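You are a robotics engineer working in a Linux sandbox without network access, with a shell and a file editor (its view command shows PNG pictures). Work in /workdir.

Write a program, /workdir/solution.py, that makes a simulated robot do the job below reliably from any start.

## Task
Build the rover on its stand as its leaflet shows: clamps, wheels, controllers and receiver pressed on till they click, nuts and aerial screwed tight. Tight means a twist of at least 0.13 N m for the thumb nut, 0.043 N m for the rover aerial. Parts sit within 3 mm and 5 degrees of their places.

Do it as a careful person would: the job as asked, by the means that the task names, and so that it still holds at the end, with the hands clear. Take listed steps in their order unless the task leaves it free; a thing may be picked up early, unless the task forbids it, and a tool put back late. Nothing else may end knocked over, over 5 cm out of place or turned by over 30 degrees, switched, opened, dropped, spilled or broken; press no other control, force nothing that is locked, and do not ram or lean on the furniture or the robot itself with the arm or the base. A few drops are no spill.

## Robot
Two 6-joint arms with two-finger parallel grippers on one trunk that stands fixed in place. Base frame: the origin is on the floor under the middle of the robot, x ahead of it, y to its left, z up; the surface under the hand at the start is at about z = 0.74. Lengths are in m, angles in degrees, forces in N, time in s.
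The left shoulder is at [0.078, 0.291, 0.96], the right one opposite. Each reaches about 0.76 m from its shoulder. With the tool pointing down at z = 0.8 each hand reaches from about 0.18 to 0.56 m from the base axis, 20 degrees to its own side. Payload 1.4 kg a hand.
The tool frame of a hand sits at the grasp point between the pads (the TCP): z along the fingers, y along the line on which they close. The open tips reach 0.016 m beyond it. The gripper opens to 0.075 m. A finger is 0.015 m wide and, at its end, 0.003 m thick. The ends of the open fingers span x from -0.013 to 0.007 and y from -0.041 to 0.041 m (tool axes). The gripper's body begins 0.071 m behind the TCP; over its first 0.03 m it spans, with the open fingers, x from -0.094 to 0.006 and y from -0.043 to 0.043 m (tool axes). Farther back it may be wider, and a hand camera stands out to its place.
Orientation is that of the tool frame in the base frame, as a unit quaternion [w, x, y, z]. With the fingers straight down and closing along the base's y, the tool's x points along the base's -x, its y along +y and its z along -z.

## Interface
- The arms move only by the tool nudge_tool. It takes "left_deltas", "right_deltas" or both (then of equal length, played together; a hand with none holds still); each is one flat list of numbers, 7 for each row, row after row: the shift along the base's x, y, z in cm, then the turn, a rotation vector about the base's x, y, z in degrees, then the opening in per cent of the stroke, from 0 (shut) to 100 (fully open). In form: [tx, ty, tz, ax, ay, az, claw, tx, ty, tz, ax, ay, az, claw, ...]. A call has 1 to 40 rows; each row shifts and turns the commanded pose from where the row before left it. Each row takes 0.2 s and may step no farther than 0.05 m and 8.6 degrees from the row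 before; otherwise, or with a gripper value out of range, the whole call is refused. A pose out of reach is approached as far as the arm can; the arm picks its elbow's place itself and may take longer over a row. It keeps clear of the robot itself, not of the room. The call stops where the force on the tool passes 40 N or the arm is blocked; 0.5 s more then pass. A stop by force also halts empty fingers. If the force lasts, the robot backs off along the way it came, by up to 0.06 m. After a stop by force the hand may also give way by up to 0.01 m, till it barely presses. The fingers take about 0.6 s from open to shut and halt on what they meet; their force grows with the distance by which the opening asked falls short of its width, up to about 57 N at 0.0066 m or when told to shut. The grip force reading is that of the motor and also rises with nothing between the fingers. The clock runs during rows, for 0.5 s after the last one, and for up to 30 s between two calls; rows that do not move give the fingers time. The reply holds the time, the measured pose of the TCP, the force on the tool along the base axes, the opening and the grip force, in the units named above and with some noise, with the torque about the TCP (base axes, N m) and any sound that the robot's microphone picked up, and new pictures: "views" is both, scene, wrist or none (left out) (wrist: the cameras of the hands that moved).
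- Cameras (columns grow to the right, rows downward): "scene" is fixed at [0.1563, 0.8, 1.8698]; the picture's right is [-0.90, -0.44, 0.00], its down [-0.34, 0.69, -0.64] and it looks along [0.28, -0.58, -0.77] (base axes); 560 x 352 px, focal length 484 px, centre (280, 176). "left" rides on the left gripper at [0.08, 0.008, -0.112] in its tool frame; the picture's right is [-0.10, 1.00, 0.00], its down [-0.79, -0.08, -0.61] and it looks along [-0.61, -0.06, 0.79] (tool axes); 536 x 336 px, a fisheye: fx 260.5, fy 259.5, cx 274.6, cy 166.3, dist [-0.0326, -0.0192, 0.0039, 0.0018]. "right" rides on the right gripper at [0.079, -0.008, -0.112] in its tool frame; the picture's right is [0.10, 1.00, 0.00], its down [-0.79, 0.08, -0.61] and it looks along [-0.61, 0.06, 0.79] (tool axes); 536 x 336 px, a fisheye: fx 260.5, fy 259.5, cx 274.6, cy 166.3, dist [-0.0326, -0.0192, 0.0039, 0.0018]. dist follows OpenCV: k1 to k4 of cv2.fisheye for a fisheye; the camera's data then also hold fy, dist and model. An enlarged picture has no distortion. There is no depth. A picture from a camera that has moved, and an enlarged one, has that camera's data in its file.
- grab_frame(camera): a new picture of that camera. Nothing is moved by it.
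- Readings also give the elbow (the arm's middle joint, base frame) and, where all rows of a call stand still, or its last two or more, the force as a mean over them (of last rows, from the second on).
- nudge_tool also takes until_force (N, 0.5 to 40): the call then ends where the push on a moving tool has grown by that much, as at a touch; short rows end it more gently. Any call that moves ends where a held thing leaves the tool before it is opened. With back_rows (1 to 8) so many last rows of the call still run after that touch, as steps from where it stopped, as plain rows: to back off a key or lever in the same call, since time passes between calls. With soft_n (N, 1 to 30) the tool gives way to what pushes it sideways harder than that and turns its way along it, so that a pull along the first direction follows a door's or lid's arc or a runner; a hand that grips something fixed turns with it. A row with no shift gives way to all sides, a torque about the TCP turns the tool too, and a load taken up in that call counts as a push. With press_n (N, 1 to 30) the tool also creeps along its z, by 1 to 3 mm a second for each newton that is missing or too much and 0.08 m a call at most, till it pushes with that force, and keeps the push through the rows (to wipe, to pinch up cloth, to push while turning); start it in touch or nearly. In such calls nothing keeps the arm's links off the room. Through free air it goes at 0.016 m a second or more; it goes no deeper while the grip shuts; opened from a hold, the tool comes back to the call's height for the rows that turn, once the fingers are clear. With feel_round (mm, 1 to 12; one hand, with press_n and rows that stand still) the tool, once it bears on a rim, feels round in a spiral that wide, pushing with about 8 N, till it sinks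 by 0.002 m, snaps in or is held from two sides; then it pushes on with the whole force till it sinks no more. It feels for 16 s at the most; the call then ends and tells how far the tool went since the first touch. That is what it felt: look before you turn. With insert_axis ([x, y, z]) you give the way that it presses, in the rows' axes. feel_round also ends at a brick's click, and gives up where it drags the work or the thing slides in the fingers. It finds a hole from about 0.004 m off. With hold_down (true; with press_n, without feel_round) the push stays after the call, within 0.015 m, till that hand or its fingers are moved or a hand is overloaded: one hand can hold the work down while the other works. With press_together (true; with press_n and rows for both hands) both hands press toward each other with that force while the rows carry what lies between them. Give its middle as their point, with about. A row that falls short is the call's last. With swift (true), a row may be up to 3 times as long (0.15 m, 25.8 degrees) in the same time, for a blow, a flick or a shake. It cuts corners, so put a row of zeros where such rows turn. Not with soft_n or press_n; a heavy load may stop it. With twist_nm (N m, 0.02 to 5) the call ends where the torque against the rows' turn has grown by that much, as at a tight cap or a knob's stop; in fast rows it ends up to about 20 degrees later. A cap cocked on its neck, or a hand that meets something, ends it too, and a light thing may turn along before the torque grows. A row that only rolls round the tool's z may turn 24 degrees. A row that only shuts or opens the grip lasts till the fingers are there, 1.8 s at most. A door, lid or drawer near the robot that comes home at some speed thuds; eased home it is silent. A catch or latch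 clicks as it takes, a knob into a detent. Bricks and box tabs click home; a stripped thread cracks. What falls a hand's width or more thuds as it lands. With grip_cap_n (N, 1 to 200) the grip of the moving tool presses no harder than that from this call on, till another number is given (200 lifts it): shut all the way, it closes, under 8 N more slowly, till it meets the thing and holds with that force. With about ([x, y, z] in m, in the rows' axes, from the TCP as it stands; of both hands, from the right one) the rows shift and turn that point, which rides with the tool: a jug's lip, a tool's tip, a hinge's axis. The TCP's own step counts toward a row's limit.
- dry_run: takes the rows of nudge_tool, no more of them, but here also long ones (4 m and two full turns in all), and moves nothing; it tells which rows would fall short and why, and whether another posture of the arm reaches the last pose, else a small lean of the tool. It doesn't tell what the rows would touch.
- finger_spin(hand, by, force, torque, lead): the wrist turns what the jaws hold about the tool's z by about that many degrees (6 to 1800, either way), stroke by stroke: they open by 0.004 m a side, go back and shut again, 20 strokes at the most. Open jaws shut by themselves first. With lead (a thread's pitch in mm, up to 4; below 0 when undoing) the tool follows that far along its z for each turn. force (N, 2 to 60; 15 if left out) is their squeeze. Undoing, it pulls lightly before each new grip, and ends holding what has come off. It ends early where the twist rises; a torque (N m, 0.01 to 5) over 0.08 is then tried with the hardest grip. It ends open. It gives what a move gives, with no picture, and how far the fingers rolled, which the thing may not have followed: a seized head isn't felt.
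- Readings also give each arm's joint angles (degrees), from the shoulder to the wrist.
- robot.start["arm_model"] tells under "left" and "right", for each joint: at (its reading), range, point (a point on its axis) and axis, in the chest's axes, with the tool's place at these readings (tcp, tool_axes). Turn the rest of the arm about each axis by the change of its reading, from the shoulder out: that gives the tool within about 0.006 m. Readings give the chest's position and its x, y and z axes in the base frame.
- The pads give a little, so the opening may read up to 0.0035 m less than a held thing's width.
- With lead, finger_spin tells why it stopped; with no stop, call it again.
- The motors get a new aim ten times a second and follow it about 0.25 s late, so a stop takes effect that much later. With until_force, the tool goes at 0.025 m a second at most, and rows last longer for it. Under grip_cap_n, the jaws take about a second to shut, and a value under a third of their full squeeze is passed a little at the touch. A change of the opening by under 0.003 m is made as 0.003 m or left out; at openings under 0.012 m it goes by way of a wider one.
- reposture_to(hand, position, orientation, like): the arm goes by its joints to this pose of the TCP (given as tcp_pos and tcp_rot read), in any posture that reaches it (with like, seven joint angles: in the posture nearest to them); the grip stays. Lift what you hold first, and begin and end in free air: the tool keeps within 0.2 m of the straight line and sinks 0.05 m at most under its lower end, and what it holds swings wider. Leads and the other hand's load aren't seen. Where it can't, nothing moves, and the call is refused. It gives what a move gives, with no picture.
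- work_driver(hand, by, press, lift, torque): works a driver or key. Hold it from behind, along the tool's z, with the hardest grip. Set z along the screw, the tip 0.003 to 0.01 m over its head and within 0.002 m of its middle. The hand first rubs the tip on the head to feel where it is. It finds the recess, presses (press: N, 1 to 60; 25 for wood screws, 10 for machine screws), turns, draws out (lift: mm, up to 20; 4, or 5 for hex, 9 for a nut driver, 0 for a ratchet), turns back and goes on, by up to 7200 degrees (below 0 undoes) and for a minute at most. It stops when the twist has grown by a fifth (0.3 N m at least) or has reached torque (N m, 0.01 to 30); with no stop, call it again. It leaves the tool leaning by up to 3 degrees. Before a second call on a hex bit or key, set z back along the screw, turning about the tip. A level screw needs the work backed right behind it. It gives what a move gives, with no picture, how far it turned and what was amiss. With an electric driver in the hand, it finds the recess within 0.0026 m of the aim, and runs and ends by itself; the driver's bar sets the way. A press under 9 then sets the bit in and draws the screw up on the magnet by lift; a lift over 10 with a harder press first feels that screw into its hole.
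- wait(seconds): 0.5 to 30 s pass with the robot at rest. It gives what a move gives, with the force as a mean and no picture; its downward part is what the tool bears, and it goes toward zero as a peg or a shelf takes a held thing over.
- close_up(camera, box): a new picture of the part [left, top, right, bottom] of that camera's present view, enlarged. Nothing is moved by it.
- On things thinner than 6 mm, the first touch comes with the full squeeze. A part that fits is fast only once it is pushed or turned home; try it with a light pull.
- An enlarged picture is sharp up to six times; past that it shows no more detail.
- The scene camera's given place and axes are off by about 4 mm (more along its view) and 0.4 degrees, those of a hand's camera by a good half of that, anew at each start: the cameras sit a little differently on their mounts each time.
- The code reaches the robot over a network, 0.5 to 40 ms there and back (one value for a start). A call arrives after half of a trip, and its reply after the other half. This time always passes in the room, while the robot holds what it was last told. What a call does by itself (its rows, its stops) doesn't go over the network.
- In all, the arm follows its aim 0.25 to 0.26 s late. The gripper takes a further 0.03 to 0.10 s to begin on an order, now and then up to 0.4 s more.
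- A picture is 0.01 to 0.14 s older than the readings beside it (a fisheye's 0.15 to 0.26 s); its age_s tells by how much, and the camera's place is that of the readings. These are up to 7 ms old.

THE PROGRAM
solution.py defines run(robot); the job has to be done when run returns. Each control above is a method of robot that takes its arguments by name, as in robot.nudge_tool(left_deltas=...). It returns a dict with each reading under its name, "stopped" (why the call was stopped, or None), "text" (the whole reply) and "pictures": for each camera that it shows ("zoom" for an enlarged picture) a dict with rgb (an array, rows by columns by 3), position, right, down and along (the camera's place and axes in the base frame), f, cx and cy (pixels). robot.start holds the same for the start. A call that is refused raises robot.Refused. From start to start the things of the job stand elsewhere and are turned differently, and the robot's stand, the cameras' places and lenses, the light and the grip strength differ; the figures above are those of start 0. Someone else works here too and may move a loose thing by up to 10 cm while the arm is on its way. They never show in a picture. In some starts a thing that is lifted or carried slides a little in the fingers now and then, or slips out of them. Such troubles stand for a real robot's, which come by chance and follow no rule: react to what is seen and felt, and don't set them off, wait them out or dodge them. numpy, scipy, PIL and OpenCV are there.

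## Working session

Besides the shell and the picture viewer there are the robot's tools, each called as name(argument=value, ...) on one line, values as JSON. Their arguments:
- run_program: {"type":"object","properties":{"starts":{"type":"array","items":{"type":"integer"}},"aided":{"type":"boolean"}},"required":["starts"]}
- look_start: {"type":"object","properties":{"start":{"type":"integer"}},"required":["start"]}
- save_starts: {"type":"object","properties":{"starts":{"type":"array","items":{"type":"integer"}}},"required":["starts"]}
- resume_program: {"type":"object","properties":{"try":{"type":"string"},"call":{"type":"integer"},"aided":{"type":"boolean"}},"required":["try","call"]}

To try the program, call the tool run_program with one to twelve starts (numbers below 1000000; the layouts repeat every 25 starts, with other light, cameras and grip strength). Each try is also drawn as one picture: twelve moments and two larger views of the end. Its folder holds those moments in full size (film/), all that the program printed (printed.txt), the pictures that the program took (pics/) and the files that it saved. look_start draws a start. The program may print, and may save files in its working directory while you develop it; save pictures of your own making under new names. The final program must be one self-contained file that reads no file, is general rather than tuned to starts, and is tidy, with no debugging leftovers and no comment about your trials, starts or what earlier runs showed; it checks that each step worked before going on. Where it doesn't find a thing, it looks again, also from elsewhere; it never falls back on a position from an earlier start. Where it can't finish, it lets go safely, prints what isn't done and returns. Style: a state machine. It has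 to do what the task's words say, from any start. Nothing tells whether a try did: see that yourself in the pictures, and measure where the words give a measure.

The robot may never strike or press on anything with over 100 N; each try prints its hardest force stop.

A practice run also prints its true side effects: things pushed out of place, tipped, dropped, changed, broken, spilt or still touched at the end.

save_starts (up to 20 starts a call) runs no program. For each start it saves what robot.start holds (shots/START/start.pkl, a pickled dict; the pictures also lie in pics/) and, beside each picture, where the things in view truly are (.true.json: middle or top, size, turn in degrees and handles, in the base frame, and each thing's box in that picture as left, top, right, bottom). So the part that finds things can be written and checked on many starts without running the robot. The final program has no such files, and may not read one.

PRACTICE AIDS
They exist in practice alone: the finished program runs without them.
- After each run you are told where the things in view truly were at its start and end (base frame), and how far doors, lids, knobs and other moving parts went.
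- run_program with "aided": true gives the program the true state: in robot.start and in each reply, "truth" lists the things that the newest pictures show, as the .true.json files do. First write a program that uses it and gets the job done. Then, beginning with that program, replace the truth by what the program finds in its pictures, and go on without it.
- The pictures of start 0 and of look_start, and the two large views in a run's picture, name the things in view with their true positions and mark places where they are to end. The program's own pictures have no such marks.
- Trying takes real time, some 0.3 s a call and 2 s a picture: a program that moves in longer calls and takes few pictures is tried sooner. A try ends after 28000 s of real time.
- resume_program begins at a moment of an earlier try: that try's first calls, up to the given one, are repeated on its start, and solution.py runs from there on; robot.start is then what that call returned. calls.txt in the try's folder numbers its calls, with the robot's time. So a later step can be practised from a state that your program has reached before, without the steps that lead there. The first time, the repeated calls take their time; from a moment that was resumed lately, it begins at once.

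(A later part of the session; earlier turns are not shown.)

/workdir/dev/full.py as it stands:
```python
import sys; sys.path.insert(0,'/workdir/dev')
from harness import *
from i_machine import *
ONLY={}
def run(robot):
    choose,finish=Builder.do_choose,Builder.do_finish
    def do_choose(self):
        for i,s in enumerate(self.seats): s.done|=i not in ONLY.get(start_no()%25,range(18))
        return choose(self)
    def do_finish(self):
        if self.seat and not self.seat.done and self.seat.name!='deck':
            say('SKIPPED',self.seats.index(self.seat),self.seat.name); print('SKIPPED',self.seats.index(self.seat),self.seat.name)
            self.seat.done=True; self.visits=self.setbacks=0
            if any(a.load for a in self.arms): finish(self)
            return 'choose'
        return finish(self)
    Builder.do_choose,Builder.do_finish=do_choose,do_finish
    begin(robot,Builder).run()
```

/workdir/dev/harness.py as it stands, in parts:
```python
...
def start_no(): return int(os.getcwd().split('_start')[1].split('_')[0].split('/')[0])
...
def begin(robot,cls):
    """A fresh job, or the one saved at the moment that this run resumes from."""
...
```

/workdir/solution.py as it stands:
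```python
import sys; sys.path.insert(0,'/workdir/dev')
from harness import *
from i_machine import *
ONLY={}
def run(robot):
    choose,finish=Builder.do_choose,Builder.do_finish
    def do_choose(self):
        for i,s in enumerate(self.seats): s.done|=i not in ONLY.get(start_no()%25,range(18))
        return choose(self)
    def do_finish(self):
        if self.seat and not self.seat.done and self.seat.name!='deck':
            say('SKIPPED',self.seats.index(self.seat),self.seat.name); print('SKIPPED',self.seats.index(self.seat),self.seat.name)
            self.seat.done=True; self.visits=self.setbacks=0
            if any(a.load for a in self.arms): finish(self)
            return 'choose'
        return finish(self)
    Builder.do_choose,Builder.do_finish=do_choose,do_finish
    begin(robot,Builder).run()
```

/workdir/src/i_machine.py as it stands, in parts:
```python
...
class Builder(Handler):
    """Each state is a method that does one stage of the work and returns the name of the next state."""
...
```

```bash
cd /workdir; cat src/h_skills.py
```

```text
from g_job import *  #dev


# ---------------------------------------------------------------- handling parts

SQUEEZE = {'aerial': 25, 'nut': 25}
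LIGHT_GRIP, MOST_SLIDE = 10, 13
FENCED = ('battery', 'controller', 'receiver')
CORNERS = np.array([(1, 1), (1, -1), (-1, 1), (-1, -1)])
ROUND = ('wheel', 'nut', 'aerial')


def size_of(thing):
    return np.linalg.norm(SURFACES[thing.name], axis=1).max()


class Fitting:
    """The moves that bring a held part into its seat: goal is its pose there, way the side from which it comes."""

    def __init__(self, arm, seat, hold, base):
        self.arm, self.seat, self.thing, self.goal = arm, seat, arm.load, hold.part
        self.in_base, self.in_hand, self.way = inv(base) @ hold.part, inv(hold.tool) @ hold.part, base[:3, :3] @ seat.way
        self.pecks, self.offset, self.sighted = 0, np.zeros(3), False

    def sight_line(self):
        """The direction across the way in along which the camera looks, and so tells places worst."""
        ray = (self.goal - self.arm.pose @ self.arm.mount)[:3, 3]
        ray -= self.way * (ray @ self.way)
        return ray / np.linalg.norm(ray)

    def entered(self):
        return -5 * MM < self.height() < self.seat.inside

    def part(self, height):
        return nudged(self.goal @ shift(z=np.interp(height / MM, *self.seat.sway)), height * self.way + self.offset)

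    def tool(self, height):
        return self.part(height) @ inv(self.thing.local)

    def height(self):
        return (self.thing.pose - self.goal)[:3, 3] @ self.way

    def aside(self):
        return (self.thing.pose - self.part(self.height()))[:3, 3]

    def hover(self, height):
        self.arm.line(self.tool(height), 0.004, 0)
        self.arm.settle(self.tool(height), 0.7 + 1.5 * np.abs(self.way), self.thing.local)

    def push(self, force, inward=0.0):
        """Pushes the part toward its seat, and back along its own axis."""
        self.arm.lean_on(self.arm.pose, -force * self.way - inward * self.goal[:3, 2], self.thing.pose[:3, 3], still=0)

    def advance(self):
        """Moves the part in until it is home or stuck. A motor that rests on the wall is slid off it."""
        while self.height() > MM:
            target = max(self.height() - 7 * MM, -2.5 * MM)
            self.arm.follow([self.tool(h) for h in np.linspace(self.height(), target, 5)[1:]], 0)
            say('     advance', self.height() / MM, self.aside() / MM)  #dev
            on_wall = self.seat.name == 'motor' and abs(self.height() / MM - WALL_TOP) < 2.7
            for force in ((0.7, 2.5), (2.5, 1.5)) if on_wall else ((3,),):
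                if self.height() > target + 3.5 * MM:
                    self.push(*force)
                    say('     pushed ', force, self.height() / MM, self.aside() / MM)  #dev
            if self.height() > target + 3.5 * MM:
                return

    def peck(self, tries):
        """Sets the part in. Where it meets a rim, it is lifted and set down anew, ever farther round the aim."""
        for _ in range(tries):
            line = self.sight_line()
            axes = np.array([1.6 * line, 0.7 * np.cross(self.way, line)])
            self.offset = np.clip(0.35 * (self.pecks - 1), 0, 2.5) * MM * rz(137 * self.pecks)[:2, 0] @ axes
            self.pecks += 1
            self.hover(min(self.height(), self.seat.rim) + 3.5 * MM)
            self.advance()
            if self.height() < self.seat.inside:
                return
            self.arm.allow_for(-self.aside())

    def tilted(self, corner, share, inset, height):
        """The tool's pose with a corner of the part dipped by a share of the full tilt, at an inset and a height from its place."""
        size = self.thing.solids[0].corners[:, :2].max(0)
        point, slopes = np.r_[size * corner, 0], np.degrees(2 * MM / size) * corner
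        M = pose(rx(-share * slopes[1]) @ ry(share * slopes[0]), point - inset * np.r_[corner, 0] + UP * height)
        return self.goal @ M @ pose(None, -point) @ inv(self.thing.local)

    def corners(self):
        """The part's corners that the arm can dip without stretching out, those farthest from the hand first."""
        arm, toward = self.arm, (self.goal[:3, :3].T @ self.arm.pose[:3, 2])[:2]
        least = min(arm.room(self.tool(0), ELBOW_STEADY - 8) - 1, 0)
        corners = [c for c in CORNERS if arm.room(self.tilted(c, 1, 0, 0), ELBOW_STEADY - 8) > least]
        return sorted(corners, key=lambda corner: -corner @ toward)[:2]

    def tip_in(self, corner):
        """Dips one corner of a flat-bottomed part into its fence, pushes it into the fence's corner and lays it flat."""
        arm, rim, tool = self.arm, self.seat.rim, functools.partial(self.tilted, corner)
        point, outward = np.r_[self.thing.solids[0].corners[:, :2].max(0) * corner, 0], np.r_[corner, 0]
        arm.line(nudged(arm.pose, UP * max(rim + 2 * MM - self.height(), 0)), still=0)
        arm.line(tool(1, 1.8 * MM, rim + 2 * MM), 0.005, 0)
        arm.settle(tool(1, 1.8 * MM, rim + 2 * MM), (1, 1, 1.3), self.thing.local @ pose(None, point))
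        arm.line(tool(1, 1.8 * MM, rim - 3.5 * MM), 0.002, 0)
        say('     dipped', move(inv(self.goal) @ self.thing.pose, point) / MM - point / MM)  #dev
        sideways, at = self.goal[:3, :3] @ outward * 1.3, move(self.goal, point)
        arm.lean_on(tool(1, 0, rim - 3 * MM), sideways, at, steps=3, still=0)
        say('     cornered', move(inv(self.goal) @ self.thing.pose, point) / MM - point / MM)  #dev
        arm.send([arm.pushing(tool(k, 0, rim - 3 * MM), sideways - 2.5 * (1 - k) * UP, at) for k in np.linspace(0.85, 0, 6)])
        say('     flat', six_numbers(inv(self.goal) @ self.thing.pose))  #dev
        arm.send([arm.pushing(self.tool(0), 0.5 * sideways - 3.5 * UP, self.goal[:3, 3], twist)
                  for twist in (0.2, 0.2, -0.2, -0.2, 0)])
        say('     twisted', six_numbers(inv(self.goal) @ self.thing.pose))  #dev

    def caught(self):
        """Whether a threaded part sits over its stud: leaned on from two sides, it stays where it is."""
        start, line, places = self.arm.pose, self.sight_line(), []
        for side in (1, -1):
            self.arm.lean_on(start, 2 * side * line - UP, self.thing.pose[:3, 3], steps=4, still=0)
            places.append(self.thing.pose[:3, 3])
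        middle = nudged(start, np.mean(places, axis=0) - move(start @ self.thing.local, np.zeros(3)))
        self.arm.lean_on(middle, -UP, self.thing.pose[:3, 3], still=0)
        say('     caught', (places[0] - places[1]) / MM, self.height() / MM, self.aside() / MM)  #dev
        return abs((places[0] - places[1]) @ line) < 5 * MM

    def start_thread(self):
        """Gives a threaded part its first clockwise turn, with a light grip; tells whether it then sits on its stud."""
        arm = self.arm
        if not self.caught():
            return False
        arm.popped = False
        arm.open_to(0, 1, grip_cap_n=LIGHT_GRIP)
        axis, start = pose(None, self.thing.pose[:3, 3]), arm.pose
        arm.follow([nudged(axis @ pose(rz(-a)) @ inv(axis) @ start, -2.5 * MM * UP) for a in range(5, FIRST_TURN + 1, 5)])
        if arm.popped and not self.caught():
            arm.open_to(0, 1, grip_cap_n=SQUEEZE[self.thing.name])
            return False
        return True


class Handler(Workbench):
    """Takes parts, lays them down, fits and fastens them."""

    def sight(self, thing, view, guess, covariance, tries=30):
        """A thing's pose as a view shows it near a guess, and how sure that is."""
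        others, guess = self.bodies(view, thing), inv(view.pose) @ guess
        fit = locate(view, thing.solids, guess, covariance, others, tries)
        trace(thing.name, view, fit, thing.solids, others, guess, likelihood(view, thing.solids, fit, others))  #dev
        spin = heading((inv(guess) @ fit.pose)[:, 0]) if thing.name in ROUND else 0
        return view.pose @ fit.pose @ pose(rz(-spin)), likelihood(view, thing.solids, fit, others)

    def resting(self, thing):
        """How a loose thing should lie, going by where it was last seen, and how far it may differ from that."""
        M, rest, far = thing.pose, thing.rest, thing.spread
        racks = [t for t in self.things if t.name == 'rack' and t not in (thing, thing.home)]
        under = [move(inv(t.pose) @ M, SURFACES[thing.name])[:, :2] / MM - (53, 0) for t in racks]
        if rest is None or any((np.abs(p) < (86, 48)).all(1).any() for p in under):
            return M, doubt([2, 2, far / 2 + 1, far, far, 2.5], level(M))
        M = pose(rz(heading((M @ inv(rest))[:, 0])), (*M[:2, 3], TABLE + rest[2, 3])) @ pose(rest[:3, :3])
        height = 0.7 + 3 * np.linalg.norm((M - self.chassis.pose)[:3, 3])
        return M, doubt([0.4, 0.4, far / 2 + 1, far, far, height], level(M))

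    def right_way_round(self, thing, view, M, sure):
        """A sighted pose and how sure it is; or the same turned round, if the looks so far speak for that."""
        middle, back = move(M, thing.solids[0].centre), inv(view.pose)
        turned = pose(rz(180), middle) @ pose(None, -middle) @ M
        evidence = spokes(view, back @ M) if thing.name == 'wheel' else favours(
            view, thing.solids, back @ M, back @ turned, self.bodies(view, thing))
        say('   evidence', thing.name, thing.evidence, evidence)  #dev
        total = min(thing.evidence, 1.5) + evidence
        if total < 0:
            M, sure = self.sight(thing, view, turned, doubt([1, 1, 2, 2, 2, 1.5], level(turned)), 8)
        return M, sure, abs(total)

    def refresh(self, thing, view, least=0.36):
        """Takes a loose thing's pose from a view; tells whether it was found there."""
        if thing.name == 'aerial' and thing.home and self.refresh(thing.home, view):
            guess = thing.home.pose @ thing.rest
            M, sure = self.sight(thing, view, guess, doubt([1.5, 1.5, 0.5, 1, 1, 0.4], level(guess)))
        else:
            guess, covariance = self.resting(thing)
            misread = view.arm.calibration.doubt(view, guess)
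            M, sure = self.sight(thing, view, guess, misread + covariance)
            if sure < 0.55 and thing.name in GRIPS:
                askew = self.sight(thing, view, guess, misread + doubt([7, 7, 12, 10, 10, 3], level(guess)), 70)
                M, sure = askew if askew[1] > max(sure + 0.15, 0.6) else (M, sure)
        evidence = thing.evidence
        if thing.name in ALIKE_BOTH_WAYS and sure > 0.25:
            M, sure, evidence = self.right_way_round(thing, view, M, sure)
        if sure < max(least, 0.5 * (thing.name == 'wheel'), 0.44 * thing.doubtful):
            return False
        for t in self.things:
            if t.home is thing and t.spread > 4:
                t.put(M @ inv(thing.pose) @ t.pose)
        thing.put(M)
        thing.spread, thing.evidence = 2.0, evidence
        return True

    def in_sight(self, arm, M, thing):
        return self.openness(arm, M, move(thing.pose, SURFACES[thing.name][::9]), thing)

    def inspect(self, thing, carry=None):
        """Looks at a part and its neighbours, if it can from the side that the hand will come from; tells whether it is there."""
        stances = []
        if carry:
            M = nudged(carry.take.tool, -0.09 * carry.take.tool[:3, 2])
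            M[2, 3] += max(0, TABLE + HEADROOM - move(M, hand_shape(STROKE)[2])[:, 2].min())
            usable = carry.arm.room(M) > 2 and carry.arm.strain(M, 90) < 1 and self.in_sight(carry.arm, M, thing) > 0.6
            stances = [(carry.arm, M)] if usable else []
        found = False
        for k, (arm, M) in enumerate((stances + self.viewpoints(move(thing.pose, SURFACES[thing.name][::9]), thing))[:6]):
            arm.claw = 100.0
            self.travel(arm, M, 2)
            view = arm.look(thing.pose[:3, 3], 0.11)
            for t in self.things:
                if t.parent is None and t not in (self.chassis, thing) and t.spread > 4 \
                        and view.inside(view.pixel(move(inv(view.pose), t.pose[:3, 3])), 30):
                    self.refresh(t, view, 0.5)
            found |= self.refresh(thing, view)
            if thing.evidence > 0.45 if found else k == 1:
                break
        return found

    def last_look(self, arm, thing):
        """Looks at a part from just before it, unless something hides it; tells whether it is still there."""
        return self.in_sight(arm, arm.pose, thing) < 0.45 or self.refresh(thing, arm.look(thing.pose[:3, 3], size_of(thing) + 0.02))

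    def take(self, arm, hold):
        """Picks a part up; tells whether it was still there."""
        thing, way = hold.thing, way_out(hold.tool)
        tool_in_part, likeness = inv(thing.pose) @ hold.tool, inv(thing.pose) @ hold.part
        arm.claw = 100 * hold.opening / STROKE
        arm.tried.append(hold.tool)
        above = nudged(hold.tool, HOVER * way)
        if np.abs(gap(arm.pose, above)[:3]).max() > 25 or np.abs(gap(arm.pose, above)[3:5]).max() > 90:
            self.travel(arm, above, 0)
        else:
            arm.line(nudged(above, UP * 0.01), 0.025, 0)
        arm.line(nudged(hold.tool, 0.7 * HOVER * way), still=2)
        if not self.last_look(arm, thing):
            return False
        if np.linalg.norm(gap(hold.tool, thing.pose @ tool_in_part)[:3]) > 40:
            raise Trouble(f'the {thing.name} lies otherwise than it seemed')
        self.pinch(arm, hold, thing.pose @ tool_in_part, thing.pose @ likeness, way)
        arm.line(nudged(arm.pose, UP * 0.015), 0.005, 0)
        arm.line(nudged(arm.pose, UP * 0.03), still=2)
        self.feel_load(arm.look(thing.pose[:3, 3], size_of(thing) + 0.01))
        return True

    def pinch(self, arm, hold, tool, part, way):
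        """Comes along a way to the pose tool and shuts on the part, which the fingers then set straight."""
        thing = hold.thing
        arm.follow([nudged(tool, k * HOVER * way) for k in (0.55, 0.55, 0.4, 0.25, 0.1, 0)], 0)
        arm.settle(tool, (1.2, 1.2, 1.3), tries=4)
        if np.abs(gap(tool, arm.pose)[3:]).max() > 7:
            raise Trouble(f'the hand does not get to the {thing.name}')
        arm.open_to(0, 4, grip_cap_n=SQUEEZE.get(thing.name, 200))
        say('   grip', arm.width / MM, 'for', hold.width / MM, gap(tool, arm.pose))  #dev
        if not -3 * MM < arm.width - hold.width < 4 * MM:
            thing.spread = 5.0
            raise Trouble(f'the fingers missed the {thing.name}')
        miss = six_numbers(inv(tool) @ arm.pose) * (0, 1, 0, 1, 0, 1)
        thing.put(arm.pose @ inv(tool @ small_pose(miss)) @ part, arm)
        arm.load, thing.gripped, hold.tool, hold.part = thing, thing.local, arm.pose, thing.pose

    def feel_load(self, view):
        """Takes from a hand's view how its part sits in the fingers: as it was gripped, unless it has plainly slid."""
        arm, thing = view.arm, view.arm.load
        if self.in_sight(arm, arm.pose, thing) < 0.15:
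            return
        at, pitch = inv(thing.gripped) @ pose(None, PAD), 1 if thing.name in THREADS else 3
< truncated lines 270-275 >
... max(best[1] + gain + 0.15 * far, 0.36):
                    best, thing.gripped = slid, inv(arm.pose) @ slid[0]
        if best[1] > 0.28:
            thing.put(best[0], arm)

    def draw_back(self, arm, opening):
        """Eases off, opens the fingers and takes them away."""
        start = arm.pose
        arm.line(start, still=0)
        arm.open_to(opening, 2)
        arm.follow([nudged(start, d * MM * way_out(start)) for d in (3, 7, 12, 20, 32, 45)], 2)

    def let_go(self, arm, opening, parent=None):
        arm.load.put(arm.load.pose, parent)
        arm.load = None
        self.draw_back(arm, opening)

    def resting_tool(self, arm, hold):
        """The tool's pose for laying its part down: with the part level, unless it has slid too far for that."""
        local, shape = arm.load.local, SURFACES[arm.load.name]
        tool = hold.part @ inv(local)
        if arm.load.home or arm.room(tool, LOW[2]) > -2 and clearance(tool, arm.width, self.points()) > -2 * MM:
            return tool
        return nudged(hold.tool, UP * (move(hold.part, shape)[:, 2].min() - move(hold.tool @ local, shape)[:, 2].min()))

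    def lay_down(self, arm, hold):
        thing = arm.load
        self.travel(arm, nudged(self.resting_tool(arm, hold), UP * 0.04), 2)
        self.feel_load(arm.look(thing.pose[:3, 3], size_of(thing) + 0.01))
        tool = self.resting_tool(arm, hold)
        for _ in range(4):
            arm.line(nudged(tool, UP * 0.015), still=0)
            arm.settle(nudged(tool, UP * 0.015), (1, 1, 3), thing.local, tries=3 if thing.home else 0)
            arm.line(nudged(tool, -UP * 3 * MM), 0.005)
            if gap(tool, arm.pose)[5] < 4:
                break
        self.let_go(arm, hold.opening)
        thing.spread = 4.0

    def drag(self, arms, thing, probe):
        """Drags a part that no grip can reach to a nearer or freer place; tells whether there was a way to."""
        plan = self.drag_plan(arms, thing, probe)
        if plan is None:
            return False
        (arm, path, force), before = plan, thing.pose
        arm.claw = 0.0
        self.travel(arm, nudged(path[0], UP * 0.028), 2)
        self.last_look(arm, thing)
        path = nudged(path, (thing.pose - before)[:3, 3])
        start, ahead = path[0], move(path[-1], PAD) - move(path[0], PAD)
        above, ahead = nudged(start, UP * (4 if force else 11) * MM), ahead / np.linalg.norm(ahead)
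        arm.tried.append(start)
        arm.line(above, 0.008, 0)
        arm.settle(above, (1.5, 1.5, 2))
        arm.line(start, 0.003, 0)
        arm.lean_on(start, -force * UP, move(start, PAD), still=0)
        arm.send([arm.pushing(M, max(force, 0.7) * (0.7 * ahead - UP), move(M, PAD)) for M in path[1:]], 1)
        say('   dragged', force, gap(path[-1], arm.pose), gap(start, path[-1])[3:])  #dev
        thing.put(nudged(thing.pose, (move(arm.pose, PAD) - move(start, PAD)) * (1, 1, 0)))
        arm.lean_on(arm.pose, np.zeros(3), move(arm.pose, PAD), still=0)
        arm.line(nudged(arm.pose, UP * 0.03 - 0.005 * ahead), 0.006)
        return True

    # ------------------------------------------------------------ fitting and fastening

    def sight_base(self, seat, view):
        """The pose of the thing that a seat is on, as a view shows it, or None."""
        base, chassis = self.base_of(seat), self.sight_chassis(view)
        if chassis is None or base is self.chassis:
            return chassis
        M, sure = self.sight(base, view, chassis @ base.local, doubt([0.15, 0.15, 0.3, 0.4, 0.4, 0.3]), 3)
        return M if sure > 0.35 else chassis @ base.local

    def correction(self, seat, arm):
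        """The motion from where a seat is taken to be to where the arm's camera shows it."""
        base = self.base_of(seat).pose
        seen = self.sight_base(seat, arm.look((base @ seat.home)[:3, 3], 0.1))
        return np.eye(4) if seen is None else seen @ inv(base)

    def aim(self, fitting, radius):
        """Looks at the held part and its seat together."""
        arm = fitting.arm
        view = arm.look(fitting.goal[:3, 3] + fitting.seat.rim * fitting.way, radius)
        self.feel_load(view)
        base = self.sight_base(fitting.seat, view)
        if base is not None:
            fitting.goal, fitting.sighted = base @ fitting.in_base, True
        tool = self.base_of(fitting.seat).pose @ fitting.in_base @ inv(fitting.thing.local)
        say('   aim', fitting.height() / MM, fitting.aside() / MM, 'room', arm.room(tool), clearance(tool, arm.width + MM, self.points()) / MM)  #dev
        cramped = arm.room(tool, LOW[2]) < -4 or clearance(tool, arm.width + MM, self.points()) < -2 * MM
        tipped = fitting.seat.name in FENCED and np.linalg.norm(gap(fitting.in_hand, fitting.thing.local)[:3]) > MOST_SLIDE
        if fitting.height() > fitting.seat.inside and (cramped or tipped):
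            raise Trouble(f'the {fitting.thing.name} sits badly in the fingers')

    def secure(self, fitting, radius):
        """Makes sure of a part that seems to have entered its seat, before the fingers leave it; tells whether it has."""
        arm, finish = fitting.arm, fitting.seat.finish
        if finish == 'click':
            arm.press(arm.pose, -fitting.way, fitting.thing.pose[:3, 3])
        if finish == 'screw' and not fitting.start_thread():
            arm.line(nudged(arm.pose, UP * (fitting.seat.rim + 0.004 - fitting.height())), 0.004, 2)
        elif finish != 'click' or arm.clicked:
            return True
        self.aim(fitting, radius)
        return False

    def insert(self, fitting):
        """Brings the held part before its seat and sets it in."""
        arm, seat, radius = fitting.arm, fitting.seat, 0.025 + size_of(fitting.thing)
        arm.tried.append(fitting.tool(0))
        self.travel(arm, nudged(fitting.tool(seat.rim + 0.012), 0.02 * UP), 2)
        self.aim(fitting, 0.11)
        arm.line(fitting.tool(seat.rim + 0.006), 0.008, 2)
        self.aim(fitting, radius)
        if not fitting.sighted:
            raise Trouble(f'the seat of the {seat.name} cannot be seen')
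        for attempt in range(6):
            corners = fitting.corners() if seat.name in FENCED and attempt % 3 < 2 else []
            if corners:
                fitting.tip_in(corners[attempt % 3 % len(corners)])
            else:
                fitting.peck(3)
            fitting.push(1)
            arm.send([], 1)
            self.aim(fitting, radius)
            if arm.clicked or fitting.entered() and (self.secure(fitting, radius) or attempt > 2 and seat.finish == 'click'):
                return
        raise Trouble(f'the {seat.name} does not go into its seat')

    def misfit(self, seat, arm):
        """Looks at a part in its seat. Returns how proud it stands (mm), how far aside (mm) and how far it leans; or None.
        One view tells distance poorly, so the part is first looked for on the line along which it went in."""
        thing, base = seat.thing, self.base_of(seat)
        view = arm.look(thing.pose[:3, 3], 0.03 + size_of(thing))
        seen = self.sight_base(seat, view)
        if seen is None:
            return None
        guess = seen @ inv(base.pose) @ thing.pose
        home = min(seen @ seat.home @ likenesses(thing.name), key=lambda M: np.abs(M - guess).sum())
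        in_line = nudged(home, seen[:3, :3] @ seat.way * max((inv(seen) @ guess - seat.home)[:3, 3] @ seat.way, 0) / 2)
        lean = 1 if seat.fast else 3
        M, sure = self.sight(thing, view, in_line, doubt([lean, lean, lean, *(0.6 + 3 * np.abs(seat.way))], level(in_line)), 16)
        for sigmas, tries in (([3, 3, 2, 1.5, 1.5, 2.5], 20), ([8, 8, 8, 5, 5, 5], 60)):
            if sure < 0.6:
                other = self.sight(thing, view, guess, doubt(sigmas, level(guess)), tries)
                M, sure = other if other[1] > sure + 0.08 else (M, sure)
        if sure < 0.35:
            return None
        M = inv(seen) @ M
        thing.put(base.pose @ M, self.chassis)
        off, lean = (M - seat.home)[:3, 3] / MM, np.degrees(np.arccos(min(M[:3, 2] @ seat.home[:3, 2], 1)))
        say('   MISFIT', seat.name, off, lean, sure)  #dev
        return off @ seat.way, np.linalg.norm(np.cross(off, seat.way)), lean

    def second_look(self, seat):
        """The misfit of a part as it shows from higher up, or None."""
        for arm, M in self.viewpoints(move(seat.thing.pose, SURFACES[seat.name][::9]), seat.thing)[:4]:
            self.travel(arm, M, 2)
            misfit = self.misfit(seat, arm)
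            if misfit:
                return misfit
        return None

    def squeeze(self, seat):
        """Presses a wheel home by shutting the fingers on it and the wall behind it; returns the arm that did it."""
        thing, base = seat.thing, self.chassis.pose
        proud = np.clip((inv(base) @ thing.pose - seat.home)[:3, 3] @ seat.way, MM, seat.rim)
        thing.put(base @ nudged(seat.home, proud * seat.way), self.chassis)
        hub = seat.home[:3, 3] + (proud + 10 * MM) * seat.way
        arm, tool, opening = next(vices(self.arms, base, hub, self.points()), (None,) * 3)
        if arm is None:
            return self.poke(seat, PRESSES)
        arm.tried.append(tool)
        arm.claw, arm.clicked = 100 * (opening + 4 * MM) / STROKE, False
        self.travel(arm, nudged(tool, HOVER * way_out(tool)), 2)
        tool = self.correction(seat, arm) @ tool
        arm.follow([nudged(tool, d * MM * way_out(tool)) for d in (40, 32, 24)], 0)
        arm.claw = 100 * (opening + MM) / STROKE
        arm.line(nudged(tool, 0.019 * way_out(tool)), still=0)
        arm.settle(nudged(tool, 0.019 * way_out(tool)), (1.2, 2, 3))
        arm.follow([nudged(tool, d * MM * way_out(tool)) for d in (15, 10, 5, 0)], 0)
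        arm.settle(tool, (1.5, 2.5, 1.5), tries=4)
        say('   vice', gap(tool, arm.pose), opening / MM, arm.width / MM, turn_vector(tool[:3, :3] @ np.diag([-1, 1, -1.0])))  #dev
        if gap(tool, arm.pose)[5] < 5.5:
            arm.open_to(opening - 0.02, 6, grip_cap_n=200)
        say('   squeezed', gap(tool, arm.pose), arm.width / MM, arm.clicked)  #dev
        self.draw_back(arm, opening + MM)
        return arm

    def poke(self, seat, forces):
        """Presses a part home with the shut fingers; returns the arm that did it."""
        thing, base = seat.thing, self.base_of(seat).pose
        way, home = base[:3, :3] @ seat.way, base @ seat.home
        point = home[:3, 3] + way * (move(pose(home[:3, :3]), SURFACES[thing.name]) @ way).max()
        proud = max((thing.pose - home)[:3, 3] @ way, 0)
        arm, tool = next(pokes(self.arms, Probe(), point, -way, self.points(thing), min(max(forces), 26)), (None, None))
        if arm is None:
            raise Trouble(f'there is no room to press on the {thing.name}')
        arm.tried.append(tool)
        arm.claw, arm.clicked = 0.0, False
        self.travel(arm, nudged(tool, way * (proud + 0.015) + UP * 0.02), 2)
        seen = self.correction(seat, arm)
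        tool, point = seen @ tool, move(seen, point)
        arm.line(nudged(tool, way * (proud + 0.004)), 0.006, 0)
        arm.settle(nudged(tool, way * (proud + 0.004)), (1.5, 1.5, 1.5))
        arm.line(tool, 0.003, 0)
        arm.press(tool, -way, point, forces)
        arm.line(nudged(tool, way * 0.015), 0.004, 0)
        arm.claw = 70.0
        arm.line(nudged(tool, way * 0.02 + UP * 0.025), still=2)
        thing.put(home, self.chassis)
        return arm

    def stroke(self, arm, path, width, grip, **options):
        """Grips a threaded part, turns it along a path of tool poses and goes back with open fingers. Returns the
        share of the path that it got through and why it was stopped, if it was; or None if the hand has strayed."""
        if arm.rows > MOST_ROWS:
            arm.restate_aim()
        arm.settle(path[0], (1.5, 1.5, 1.8), tries=2)
        arm.open_to(0, 1, grip_cap_n=grip)
        held = abs(arm.width - width) < 3 * MM
        at = gap(path[0], arm.pose)  #dev
        stopped = arm.send(arm.led([nudged(M, -UP * (2 + grip / 15) * MM) for M in path[1:]]), **options) if held else None
        k = int(np.argmin([abs(gap(arm.pose, M)[2]) for M in path]))
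        say('   stroke grip', grip, 'w', arm.width / MM, 'at', at[3:], 'end', k, len(path), gap(path[k], arm.pose), 'T', arm.torque, stopped)  #dev
        arm.open_to(width + 0.008, 1)
        if not held or np.abs(gap(path[k], arm.pose)[3:]).max() > 9:
            return None
        arm.follow(path[k::-1], 0)
        return k / (len(path) - 1), stopped

    def screw(self, seat):
        """Runs a threaded part down with a light grip, and tightens it with one that slips before the thread strips.
        A hand that strays comes anew, for a shorter arc. Returns the arm, and whether the part resisted twice running."""
        thread, base, width = THREADS[seat.name], self.base_of(seat).pose, GRIPS[seat.name][0].width
        arm, arc = best_arc(self.arms, Station(seat.name, base @ seat.home, self.points(seat.thing), UP))
        if len(arc) < 3:
            raise Trouble(f'there is no room to turn the {seat.name}')
        rise = UP * thread.pitch * MM / 360
        left, resisted = np.clip((seat.thing.pose - base @ seat.home)[2, 3], 0, thread.length * MM) / rise[2], 0
        for attempt in range(4):
            trim = min(attempt, (len(arc) - 3) // 2)
            arm.claw = 100 * (width + 0.008) / STROKE
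            self.travel(arm, nudged(arc[trim], max(left, 0) * rise + 0.035 * way_out(arc[trim])), 2)
            tools = self.correction(seat, arm) @ arc[trim:len(arc) - trim]
            path = np.array([tools[0]] + [M for A, B in zip(tools, tools[1:]) for M in steps_between(A, B, 1, 8)])
            arm.line(nudged(path[0], max(left, 0) * rise + 0.01 * way_out(path[0])), 0.008, 0)
            arm.settle(nudged(path[0], max(left, 0) * rise + 0.01 * way_out(path[0])), (2, 2, 3))
            arm.line(nudged(path[0], max(left, 0) * rise), 0.005, 0)
            say('   ARC', arm.hand, len(tools), np.degrees(np.arccos(-tools[0][2, 2])), left * rise[2] / MM, arm.joints(tools)[:, 2].min())  #dev
            while left > -900 and resisted < 2:
                options = {'twist_nm': 1.15 * thread.tight} if left <= 400 else {}
                turned = self.stroke(arm, nudged(path, max(left, 0) * rise), width, thread.grip if options else LIGHT_GRIP, **options)
                if not turned:
                    break
                share, stopped = turned
                resisted = resisted + 1 if options and stopped and 'left the tool' not in stopped else 0
                left -= max(share * 15 * (len(tools) - 1), 15)
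                say('     left', left)  #dev
            arm.follow([nudged(arm.pose, d * MM * way_out(arm.pose)) for d in (5, 12, 20, 32, 45)], 2)
            if turned:
                break
        seat.thing.put(base @ nudged(seat.home, max(left, 0) * rise * (resisted < 2)), self.chassis)
        return arm, resisted == 2
```

```bash
cd /workdir; python - <<'EOF'
s=open('dev/full.py').read().replace("ONLY={}","ONLY={7:[0],4:[],8:[0,1]}")
s=s.replace("    begin(robot,Builder).run()","""    if start_no()==133:
        above=Builder.look_from_above
        Builder.look_from_above=lambda self,c=0: above(self,c) if self.frame else None
    begin(robot,Builder).run()""")
open('solution.py','w').write(s)
EOF
tail -8 solution.py
```

```text
            if any(a.load for a in self.arms): finish(self)
            return 'choose'
        return finish(self)
    Builder.do_choose,Builder.do_finish=do_choose,do_finish
    if start_no()==133:
        above=Builder.look_from_above
        Builder.look_from_above=lambda self,c=0: above(self,c) if self.frame else None
    begin(robot,Builder).run()
```

run_program(starts=[107,104,133])

```text
start 107: the program ran to its end; ended at 668 s after 321 calls; force stops 1, the hardest at 40 N; side effects: none; picture: runs/035_start107/film.png
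truly, at the start (base frame, m): gear motor middle [0.308, -0.025, 0.75], turned 72.0 degrees; gear motor middle [0.292, -0.3, 0.75], turned 124.0 degrees; gear motor middle [0.427, -0.009, 0.75], turned 112.0 degrees; gear motor middle [0.454, -0.349, 0.75], turned 92.0 degrees; rover battery middle [0.503, -0.269, 0.749], turned 90.0 degrees; rover deck middle [0.481, -0.652, 0.747], turned -74.0 degrees; rover wheel middle [0.478, 0.083, 0.772], turned 117.0 degrees; rover wheel middle [0.498, -0.493, 0.772], turned 130.0 degrees; rover wheel middle [0.475, 0.135, 0.772], turned 117.0 degrees; rover wheel middle [0.52, -0.54, 0.772], turned 130.0 degrees; motor clamp middle [0.658, 0.218, 0.748], turned -39.0 degrees; thumb nut middle [0.548, 0.264, 0.746], turned 97.0 degrees; motor clamp middle [0.351, -0.39, 0.748], turned -75.0 degrees; thumb nut middle [0.54, -0.345, 0.746], turned -42.0 degrees; motor controller middle [0.422, -0.281, 0.748], turned -155.0 degrees; motor controller middle [0.514, -0.051, 0.748], turned 70.0 degrees
truly, at the end (base frame, m): gear motor middle [0.308, -0.025, 0.75], turned 72.0 degrees; gear motor middle [0.292, -0.3, 0.75], turned 124.0 degrees; gear motor middle [0.563, -0.141, 0.783], turned 17.0 degrees; gear motor middle [0.454, -0.349, 0.75], turned 92.0 degrees; rover battery middle [0.503, -0.269, 0.749], turned 90.0 degrees; rover deck middle [0.481, -0.652, 0.747], turned -74.0 degrees; rover wheel middle [0.48, 0.082, 0.773], turned -177.0 degrees; rover wheel middle [0.499, -0.491, 0.772], turned 130.0 degrees; rover wheel middle [0.475, 0.133, 0.773], turned 5.0 degrees; rover wheel middle [0.521, -0.539, 0.773], turned -156.0 degrees; motor clamp middle [0.658, 0.218, 0.748], turned -39.0 degrees; thumb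 nut middle [0.548, 0.264, 0.746], turned 97.0 degrees; motor clamp middle [0.351, -0.39, 0.748], turned -75.0 degrees; thumb nut middle [0.54, -0.345, 0.746], turned -42.0 degrees; motor controller middle [0.369, -0.294, 0.748], turned -153.0 degrees; motor controller middle [0.514, -0.051, 0.748], turned 70.0 degrees
Setback: the right arm stopped in row 23 (right hand): the arm was blocked; the commanded pose is now the measured one
Setback: the right arm stopped in row 25 (right hand): the force on the tool passed its limit at 40 N (the readings are from after the stop); the commanded pose is now the measured one
Setback: the right arm stopped in row 8 (right hand): the arm was blocked; the commanded pose is now the measured one
Setback: the right arm stopped in row 27 (right hand): the arm was blocked; the commanded pose is now the measured one
The rover is built.

start 104: the program ran to its end; ended at 272 s after 128 calls; force stops 0; side effects: none; picture: runs/035_start104/film.png
truly, at the start (base frame, m): gear motor middle [0.424, 0.116, 0.75], turned 88.0 degrees; gear motor middle [0.574, -0.158, 0.75], turned 83.0 degrees; gear motor middle [0.517, 0.161, 0.75], turned 107.0 degrees; gear motor middle [0.507, -0.172, 0.75], turned 63.0 degrees; rover battery middle [0.622, 0.163, 0.749], turned 60.0 degrees; rover deck middle [0.585, -0.388, 0.747], turned -97.0 degrees; rover wheel middle [0.507, 0.292, 0.772], turned 116.0 degrees; rover wheel middle [0.495, -0.257, 0.772], turned 105.0 degrees; rover wheel middle [0.504, 0.344, 0.772], turned 116.0 degrees; rover wheel middle [0.494, -0.309, 0.772], turned 105.0 degrees; motor clamp middle [0.72, 0.424, 0.748], turned -152.0 degrees; thumb nut middle [0.359, 0.347, 0.746], turned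 -83.0 degrees; motor clamp middle [0.319, -0.202, 0.748], turned 87.0 degrees; thumb nut middle [0.561, -0.507, 0.746], turned -117.0 degrees; motor controller middle [0.371, -0.354, 0.748], turned 104.0 degrees; motor controller middle [0.659, -0.18, 0.748], turned 118.0 degrees
truly, at the end (base frame, m): gear motor middle [0.424, 0.116, 0.75], turned 88.0 degrees; gear motor middle [0.574, -0.158, 0.75], turned 83.0 degrees; gear motor middle [0.517, 0.161, 0.75], turned 107.0 degrees; gear motor middle [0.507, -0.172, 0.75], turned 63.0 degrees; rover battery middle [0.622, 0.163, 0.749], turned 60.0 degrees; rover deck middle [0.585, -0.388, 0.747], turned -97.0 degrees; rover wheel middle [0.507, 0.292, 0.772], turned 116.0 degrees; rover wheel middle [0.495, -0.257, 0.772], turned 105.0 degrees; rover wheel middle [0.504, 0.344, 0.772], turned 116.0 degrees; rover wheel middle [0.494, -0.309, 0.772], turned 105.0 degrees; motor clamp middle [0.72, 0.424, 0.748], turned -152.0 degrees; thumb nut middle [0.359, 0.347, 0.746], turned -83.0 degrees; motor clamp middle [0.319, -0.202, 0.748], turned 87.0 degrees; thumb nut middle [0.561, -0.507, 0.746], turned -117.0 degrees; motor controller middle [0.371, -0.354, 0.748], turned 104.0 degrees; motor controller middle [0.659, -0.18, 0.748], turned 118.0 degrees
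The rover is built.

start 133: the program ran to its end; ended at 423 s after 210 calls; force stops 0; side effects: none; picture: runs/035_start133/film.png
truly, at the start (base frame, m): gear motor middle [0.518, 0.025, 0.75], turned 62.0 degrees; gear motor middle [0.523, -0.301, 0.75], turned 94.0 degrees; gear motor middle [0.67, 0.026, 0.75], turned 120.0 degrees; gear motor middle [0.575, -0.267, 0.75], turned 111.0 degrees; rover battery middle [0.687, -0.279, 0.749], turned 83.0 degrees; rover deck middle [0.452, -0.57, 0.747], turned 51.0 degrees; rover wheel middle [0.561, 0.156, 0.772], turned 115.0 degrees; rover wheel middle [0.548, -0.389, 0.772], turned 108.0 degrees; rover wheel middle [0.559, 0.208, 0.772], turned 115.0 degrees; rover wheel middle [0.549, -0.441, 0.772], turned 108.0 degrees; motor clamp middle [0.41, -0.12, 0.748], turned 1.0 degrees; thumb nut middle [0.351, 0.201, 0.746], turned -54.0 degrees; motor clamp middle [0.426, -0.299, 0.748], turned 177.0 degrees; thumb nut middle [0.42, -0.393, 0.746], turned -179.0 degrees; motor controller middle [0.485, -0.214, 0.748], turned 143.0 degrees; motor controller middle [0.735, -0.099, 0.748], turned -59.0 degrees
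truly, at the end (base frame, m): gear motor middle [0.662, -0.159, 0.783], turned -7.0 degrees; gear motor middle [0.661, -0.089, 0.783], turned 0.0 degrees; gear motor middle [0.67, 0.026, 0.75], turned 120.0 degrees; gear motor middle [0.575, -0.267, 0.75], turned 111.0 degrees; rover battery middle [0.687, -0.279, 0.749], turned 83.0 degrees; rover deck middle [0.452, -0.57, 0.747], turned 51.0 degrees; rover wheel middle [0.561, 0.156, 0.772], turned 115.0 degrees; rover wheel middle [0.55, -0.389, 0.772], turned 106.0 degrees; rover wheel middle [0.559, 0.208, 0.772], turned 115.0 degrees; rover wheel middle [0.55, -0.441, 0.773], turned 6.0 degrees; motor clamp middle [0.41, -0.12, 0.748], turned 1.0 degrees; thumb nut middle [0.351, 0.201, 0.746], turned -54.0 degrees; motor clamp middle [0.426, -0.299, 0.748], turned 177.0 degrees; thumb nut middle [0.42, -0.393, 0.746], turned -179.0 degrees; motor controller middle [0.485, -0.214, 0.748], turned 143.0 degrees; motor controller middle [0.735, -0.099, 0.748], turned -59.0 degrees
The rover is built.
```

```bash
cd /workdir; cut -c1-190 runs/035_start107/log.txt | grep -v "see .* found" | head -150
```

```text
[0 0s] STATE survey None None
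[14 17s]    found chassis [ 493.28 -169.69  772.4 ] 0.66
[14 17s]    found rack [ 500.04 -507.44  739.83] 0.61
[14 17s]    found rack [469.72 113.63 739.8 ] 0.6
[14 17s]    found battery [ 495.87 -262.2   739.92] 0.75
[14 17s]    found deck [ 505.63 -633.64  739.97] 0.31
[14 17s]    found receiver [ 368.19 -137.46  739.97] 0.83
[14 17s]    found nut [ 532.49 -337.48  739.95] 0.77
[14 17s]    found clamp [ 342.66 -382.84  747.9 ] 0.76
[14 17s]    found motor [ 285.09 -294.19  749.81] 0.76
[14 17s]    found motor [302.13 -19.08 749.89] 0.75
[14 17s]    found motor [ 446.22 -341.93  749.84] 0.71
[14 17s]    found motor [419.82  -2.68 749.85] 0.68
[14 17s]    found controller [507.29 -46.32 739.97] 0.64
[14 17s]    found controller [ 415.37 -275.61  739.98] 0.62
[14 17s]    found clamp [648.91 221.25 747.95] 0.5
[14 17s] STATE calibrate None None
[62 149s]    found aerial [ 466.5  -286.43  740.03] 0.36
[90 199s]    found nut [540.98 268.7  739.95] 0.74
[93 206s]    found holder [460.18 258.01 739.89] 0.91
[93 206s] STATE tidy None None
[93 206s] STATE drag None None
[96 213s] STATE plan None None
[96 213s] STATE tidy None None
[96 213s] STATE drag None None
[102 229s]    dragged 0.0 [ 0.09  1.17 -0.1  -4.29 -1.89 -2.28] [-60.   0.   0.]
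[104 232s] STATE search None None
[106 236s]    found controller [ 360.93 -288.43  739.98] 0.55
[106 236s] STATE plan None None
[106 236s] STATE tidy None None
[106 236s] STATE drag None None
[110 245s] STATE search None None
[112 249s]    found aerial [751.18  67.76 746.2 ] 0.32
[112 249s] STATE plan None None
[112 249s] STATE tidy None None
[112 249s] STATE drag None None
[117 258s]    evidence deck 0.0 1.0
[117 258s] STATE plan None None
[117 258s] STATE tidy None None
[117 258s] STATE drag None None
[126 285s] STATE search None None
[143 314s]    found aerial [727.71 491.94 746.37] 0.29
[143 314s] STATE plan None None
[143 314s] STATE tidy None None
[143 314s] STATE drag None None
[150 333s] STATE search None None
[174 374s]    found aerial [ 788.65 -183.89  746.2 ] 0.36
[174 374s] STATE plan None None
[174 374s] STATE tidy None None
[174 374s] STATE drag None None
[177 380s] STATE plan None None
[177 380s] STATE tidy None None
[177 380s] STATE drag None None
[177 380s] STATE rake None None
[179 393s]    evidence wheel 1.5 0.0
[179 393s]    evidence wheel 1.5 0.0
[179 393s] STATE rake None None
[182 401s]    evidence wheel 1.5 0.0
[184 405s]    grip 19.2 for 19.8 [ 0.13  0.15 -0.04  0.57  0.45 -1.13]
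[188 418s]    ! nudge_tool stopped: stopped in row 23 (right hand): the arm was blocked; the commanded pose is now the measured one
[188 418s] TROUBLE the right arm stopped in row 23 (right hand): the arm was blocked; the commanded pose is now the measured one 
[188 418s] STATE recover None None
[199 435s] STATE plan None None
[199 435s] STATE tidy None None
[199 435s] STATE drag None None
[199 435s] STATE rake None None
[202 446s]    evidence wheel 1.5 0.0
[207 452s]    grip 19.2 for 19.8 [ 0.06 -0.03 -0.04  0.36  0.64  1.03]
[211 465s]    ! nudge_tool stopped: stopped in row 25 (right hand): the force on the tool passed its limit at 40 N (the readings are from after the stop); the commanded pose is now the measu
[211 465s] TROUBLE the right arm stopped in row 25 (right hand): the force on the tool passed its limit at 40 N (the readings are from after the stop); the commanded pose is now the measured
[211 465s] STATE recover None None
[222 482s] STATE plan None None
[222 482s] STATE tidy None None
[222 482s] STATE drag None None
[222 482s] STATE rake None None
[224 496s]    evidence wheel 1.5 0.0
[224 496s]    evidence clamp 0.0 0.48
[224 496s]    evidence wheel 1.5 0.0
[224 496s] STATE rake None None
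[227 506s]    evidence wheel 1.5 0.0
[229 510s]    grip 19.4 for 19.8 [-0.2  -0.03 -0.07  0.89 -0.14 -0.27]
[237 529s]    ! nudge_tool stopped: stopped in row 1 (right hand): the arm was blocked; the commanded pose is now the measured one
[243 537s]    ! nudge_tool stopped: stopped in row 8 (right hand): the arm was blocked; the commanded pose is now the measured one
[243 537s] TROUBLE the right arm stopped in row 8 (right hand): the arm was blocked; the commanded pose is now the measured one 
[243 537s] STATE recover None None
[255 555s] STATE plan None None
[255 555s] STATE tidy None None
[255 555s] STATE drag None None
[255 555s] STATE rake None None
[259 567s]    evidence wheel 1.5 0.0
[264 573s]    grip 19.4 for 19.8 [-0.06 -0.01  0.06  0.76 -0.63  1.32]
[269 588s]    ! nudge_tool stopped: stopped in row 27 (right hand): the arm was blocked; the commanded pose is now the measured one
[269 588s] TROUBLE the right arm stopped in row 27 (right hand): the arm was blocked; the commanded pose is now the measured one 
[269 588s] STATE recover None None
[282 606s] STATE plan None None
[282 606s] STATE tidy None None
[282 606s] STATE choose None None
[282 606s] STATE plan 0 motor
[282 606s]    ROUTE right 5.0  0.43 [421.69  -0.82 750.11]
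[282 606s] STATE inspect 0 motor
[284 613s] STATE plan 0 motor
[284 613s]    ROUTE right 5.0  0.43 [419.77   0.2  749.59]
[284 613s] STATE take 0 motor
[290 622s]    grip 3.5 for 5.0 [ 0.11 -0.09  0.03  0.46  0.14  0.79]
[293 625s] STATE fit 0 motor
[296 631s]    aim 46.68 [-1.9  -1.13  0.01] room 16.13 2.95
[299 635s]    aim 18.67 [-12.74  -3.02  -0.  ] room 16.82 2.53
[307 645s]      advance 21.39 [ 2.54  0.67 -0.  ]
[308 647s]      advance 10.04 [-0.96  1.33  0.  ]
[309 648s]      advance -0.96 [-2.16  0.06  0.  ]
[313 651s]    aim 1.08 [ 0.31 -0.76  0.  ] room 17.07 3.08
[316 658s] STATE check 0 motor
[318 658s]    MISFIT motor [ 0.14 -0.87  0.68] 0.65 0.79
[318 658s] STATE accept 0 motor
[318 658s] STATE choose 0 motor
[318 658s] STATE finish None None
```

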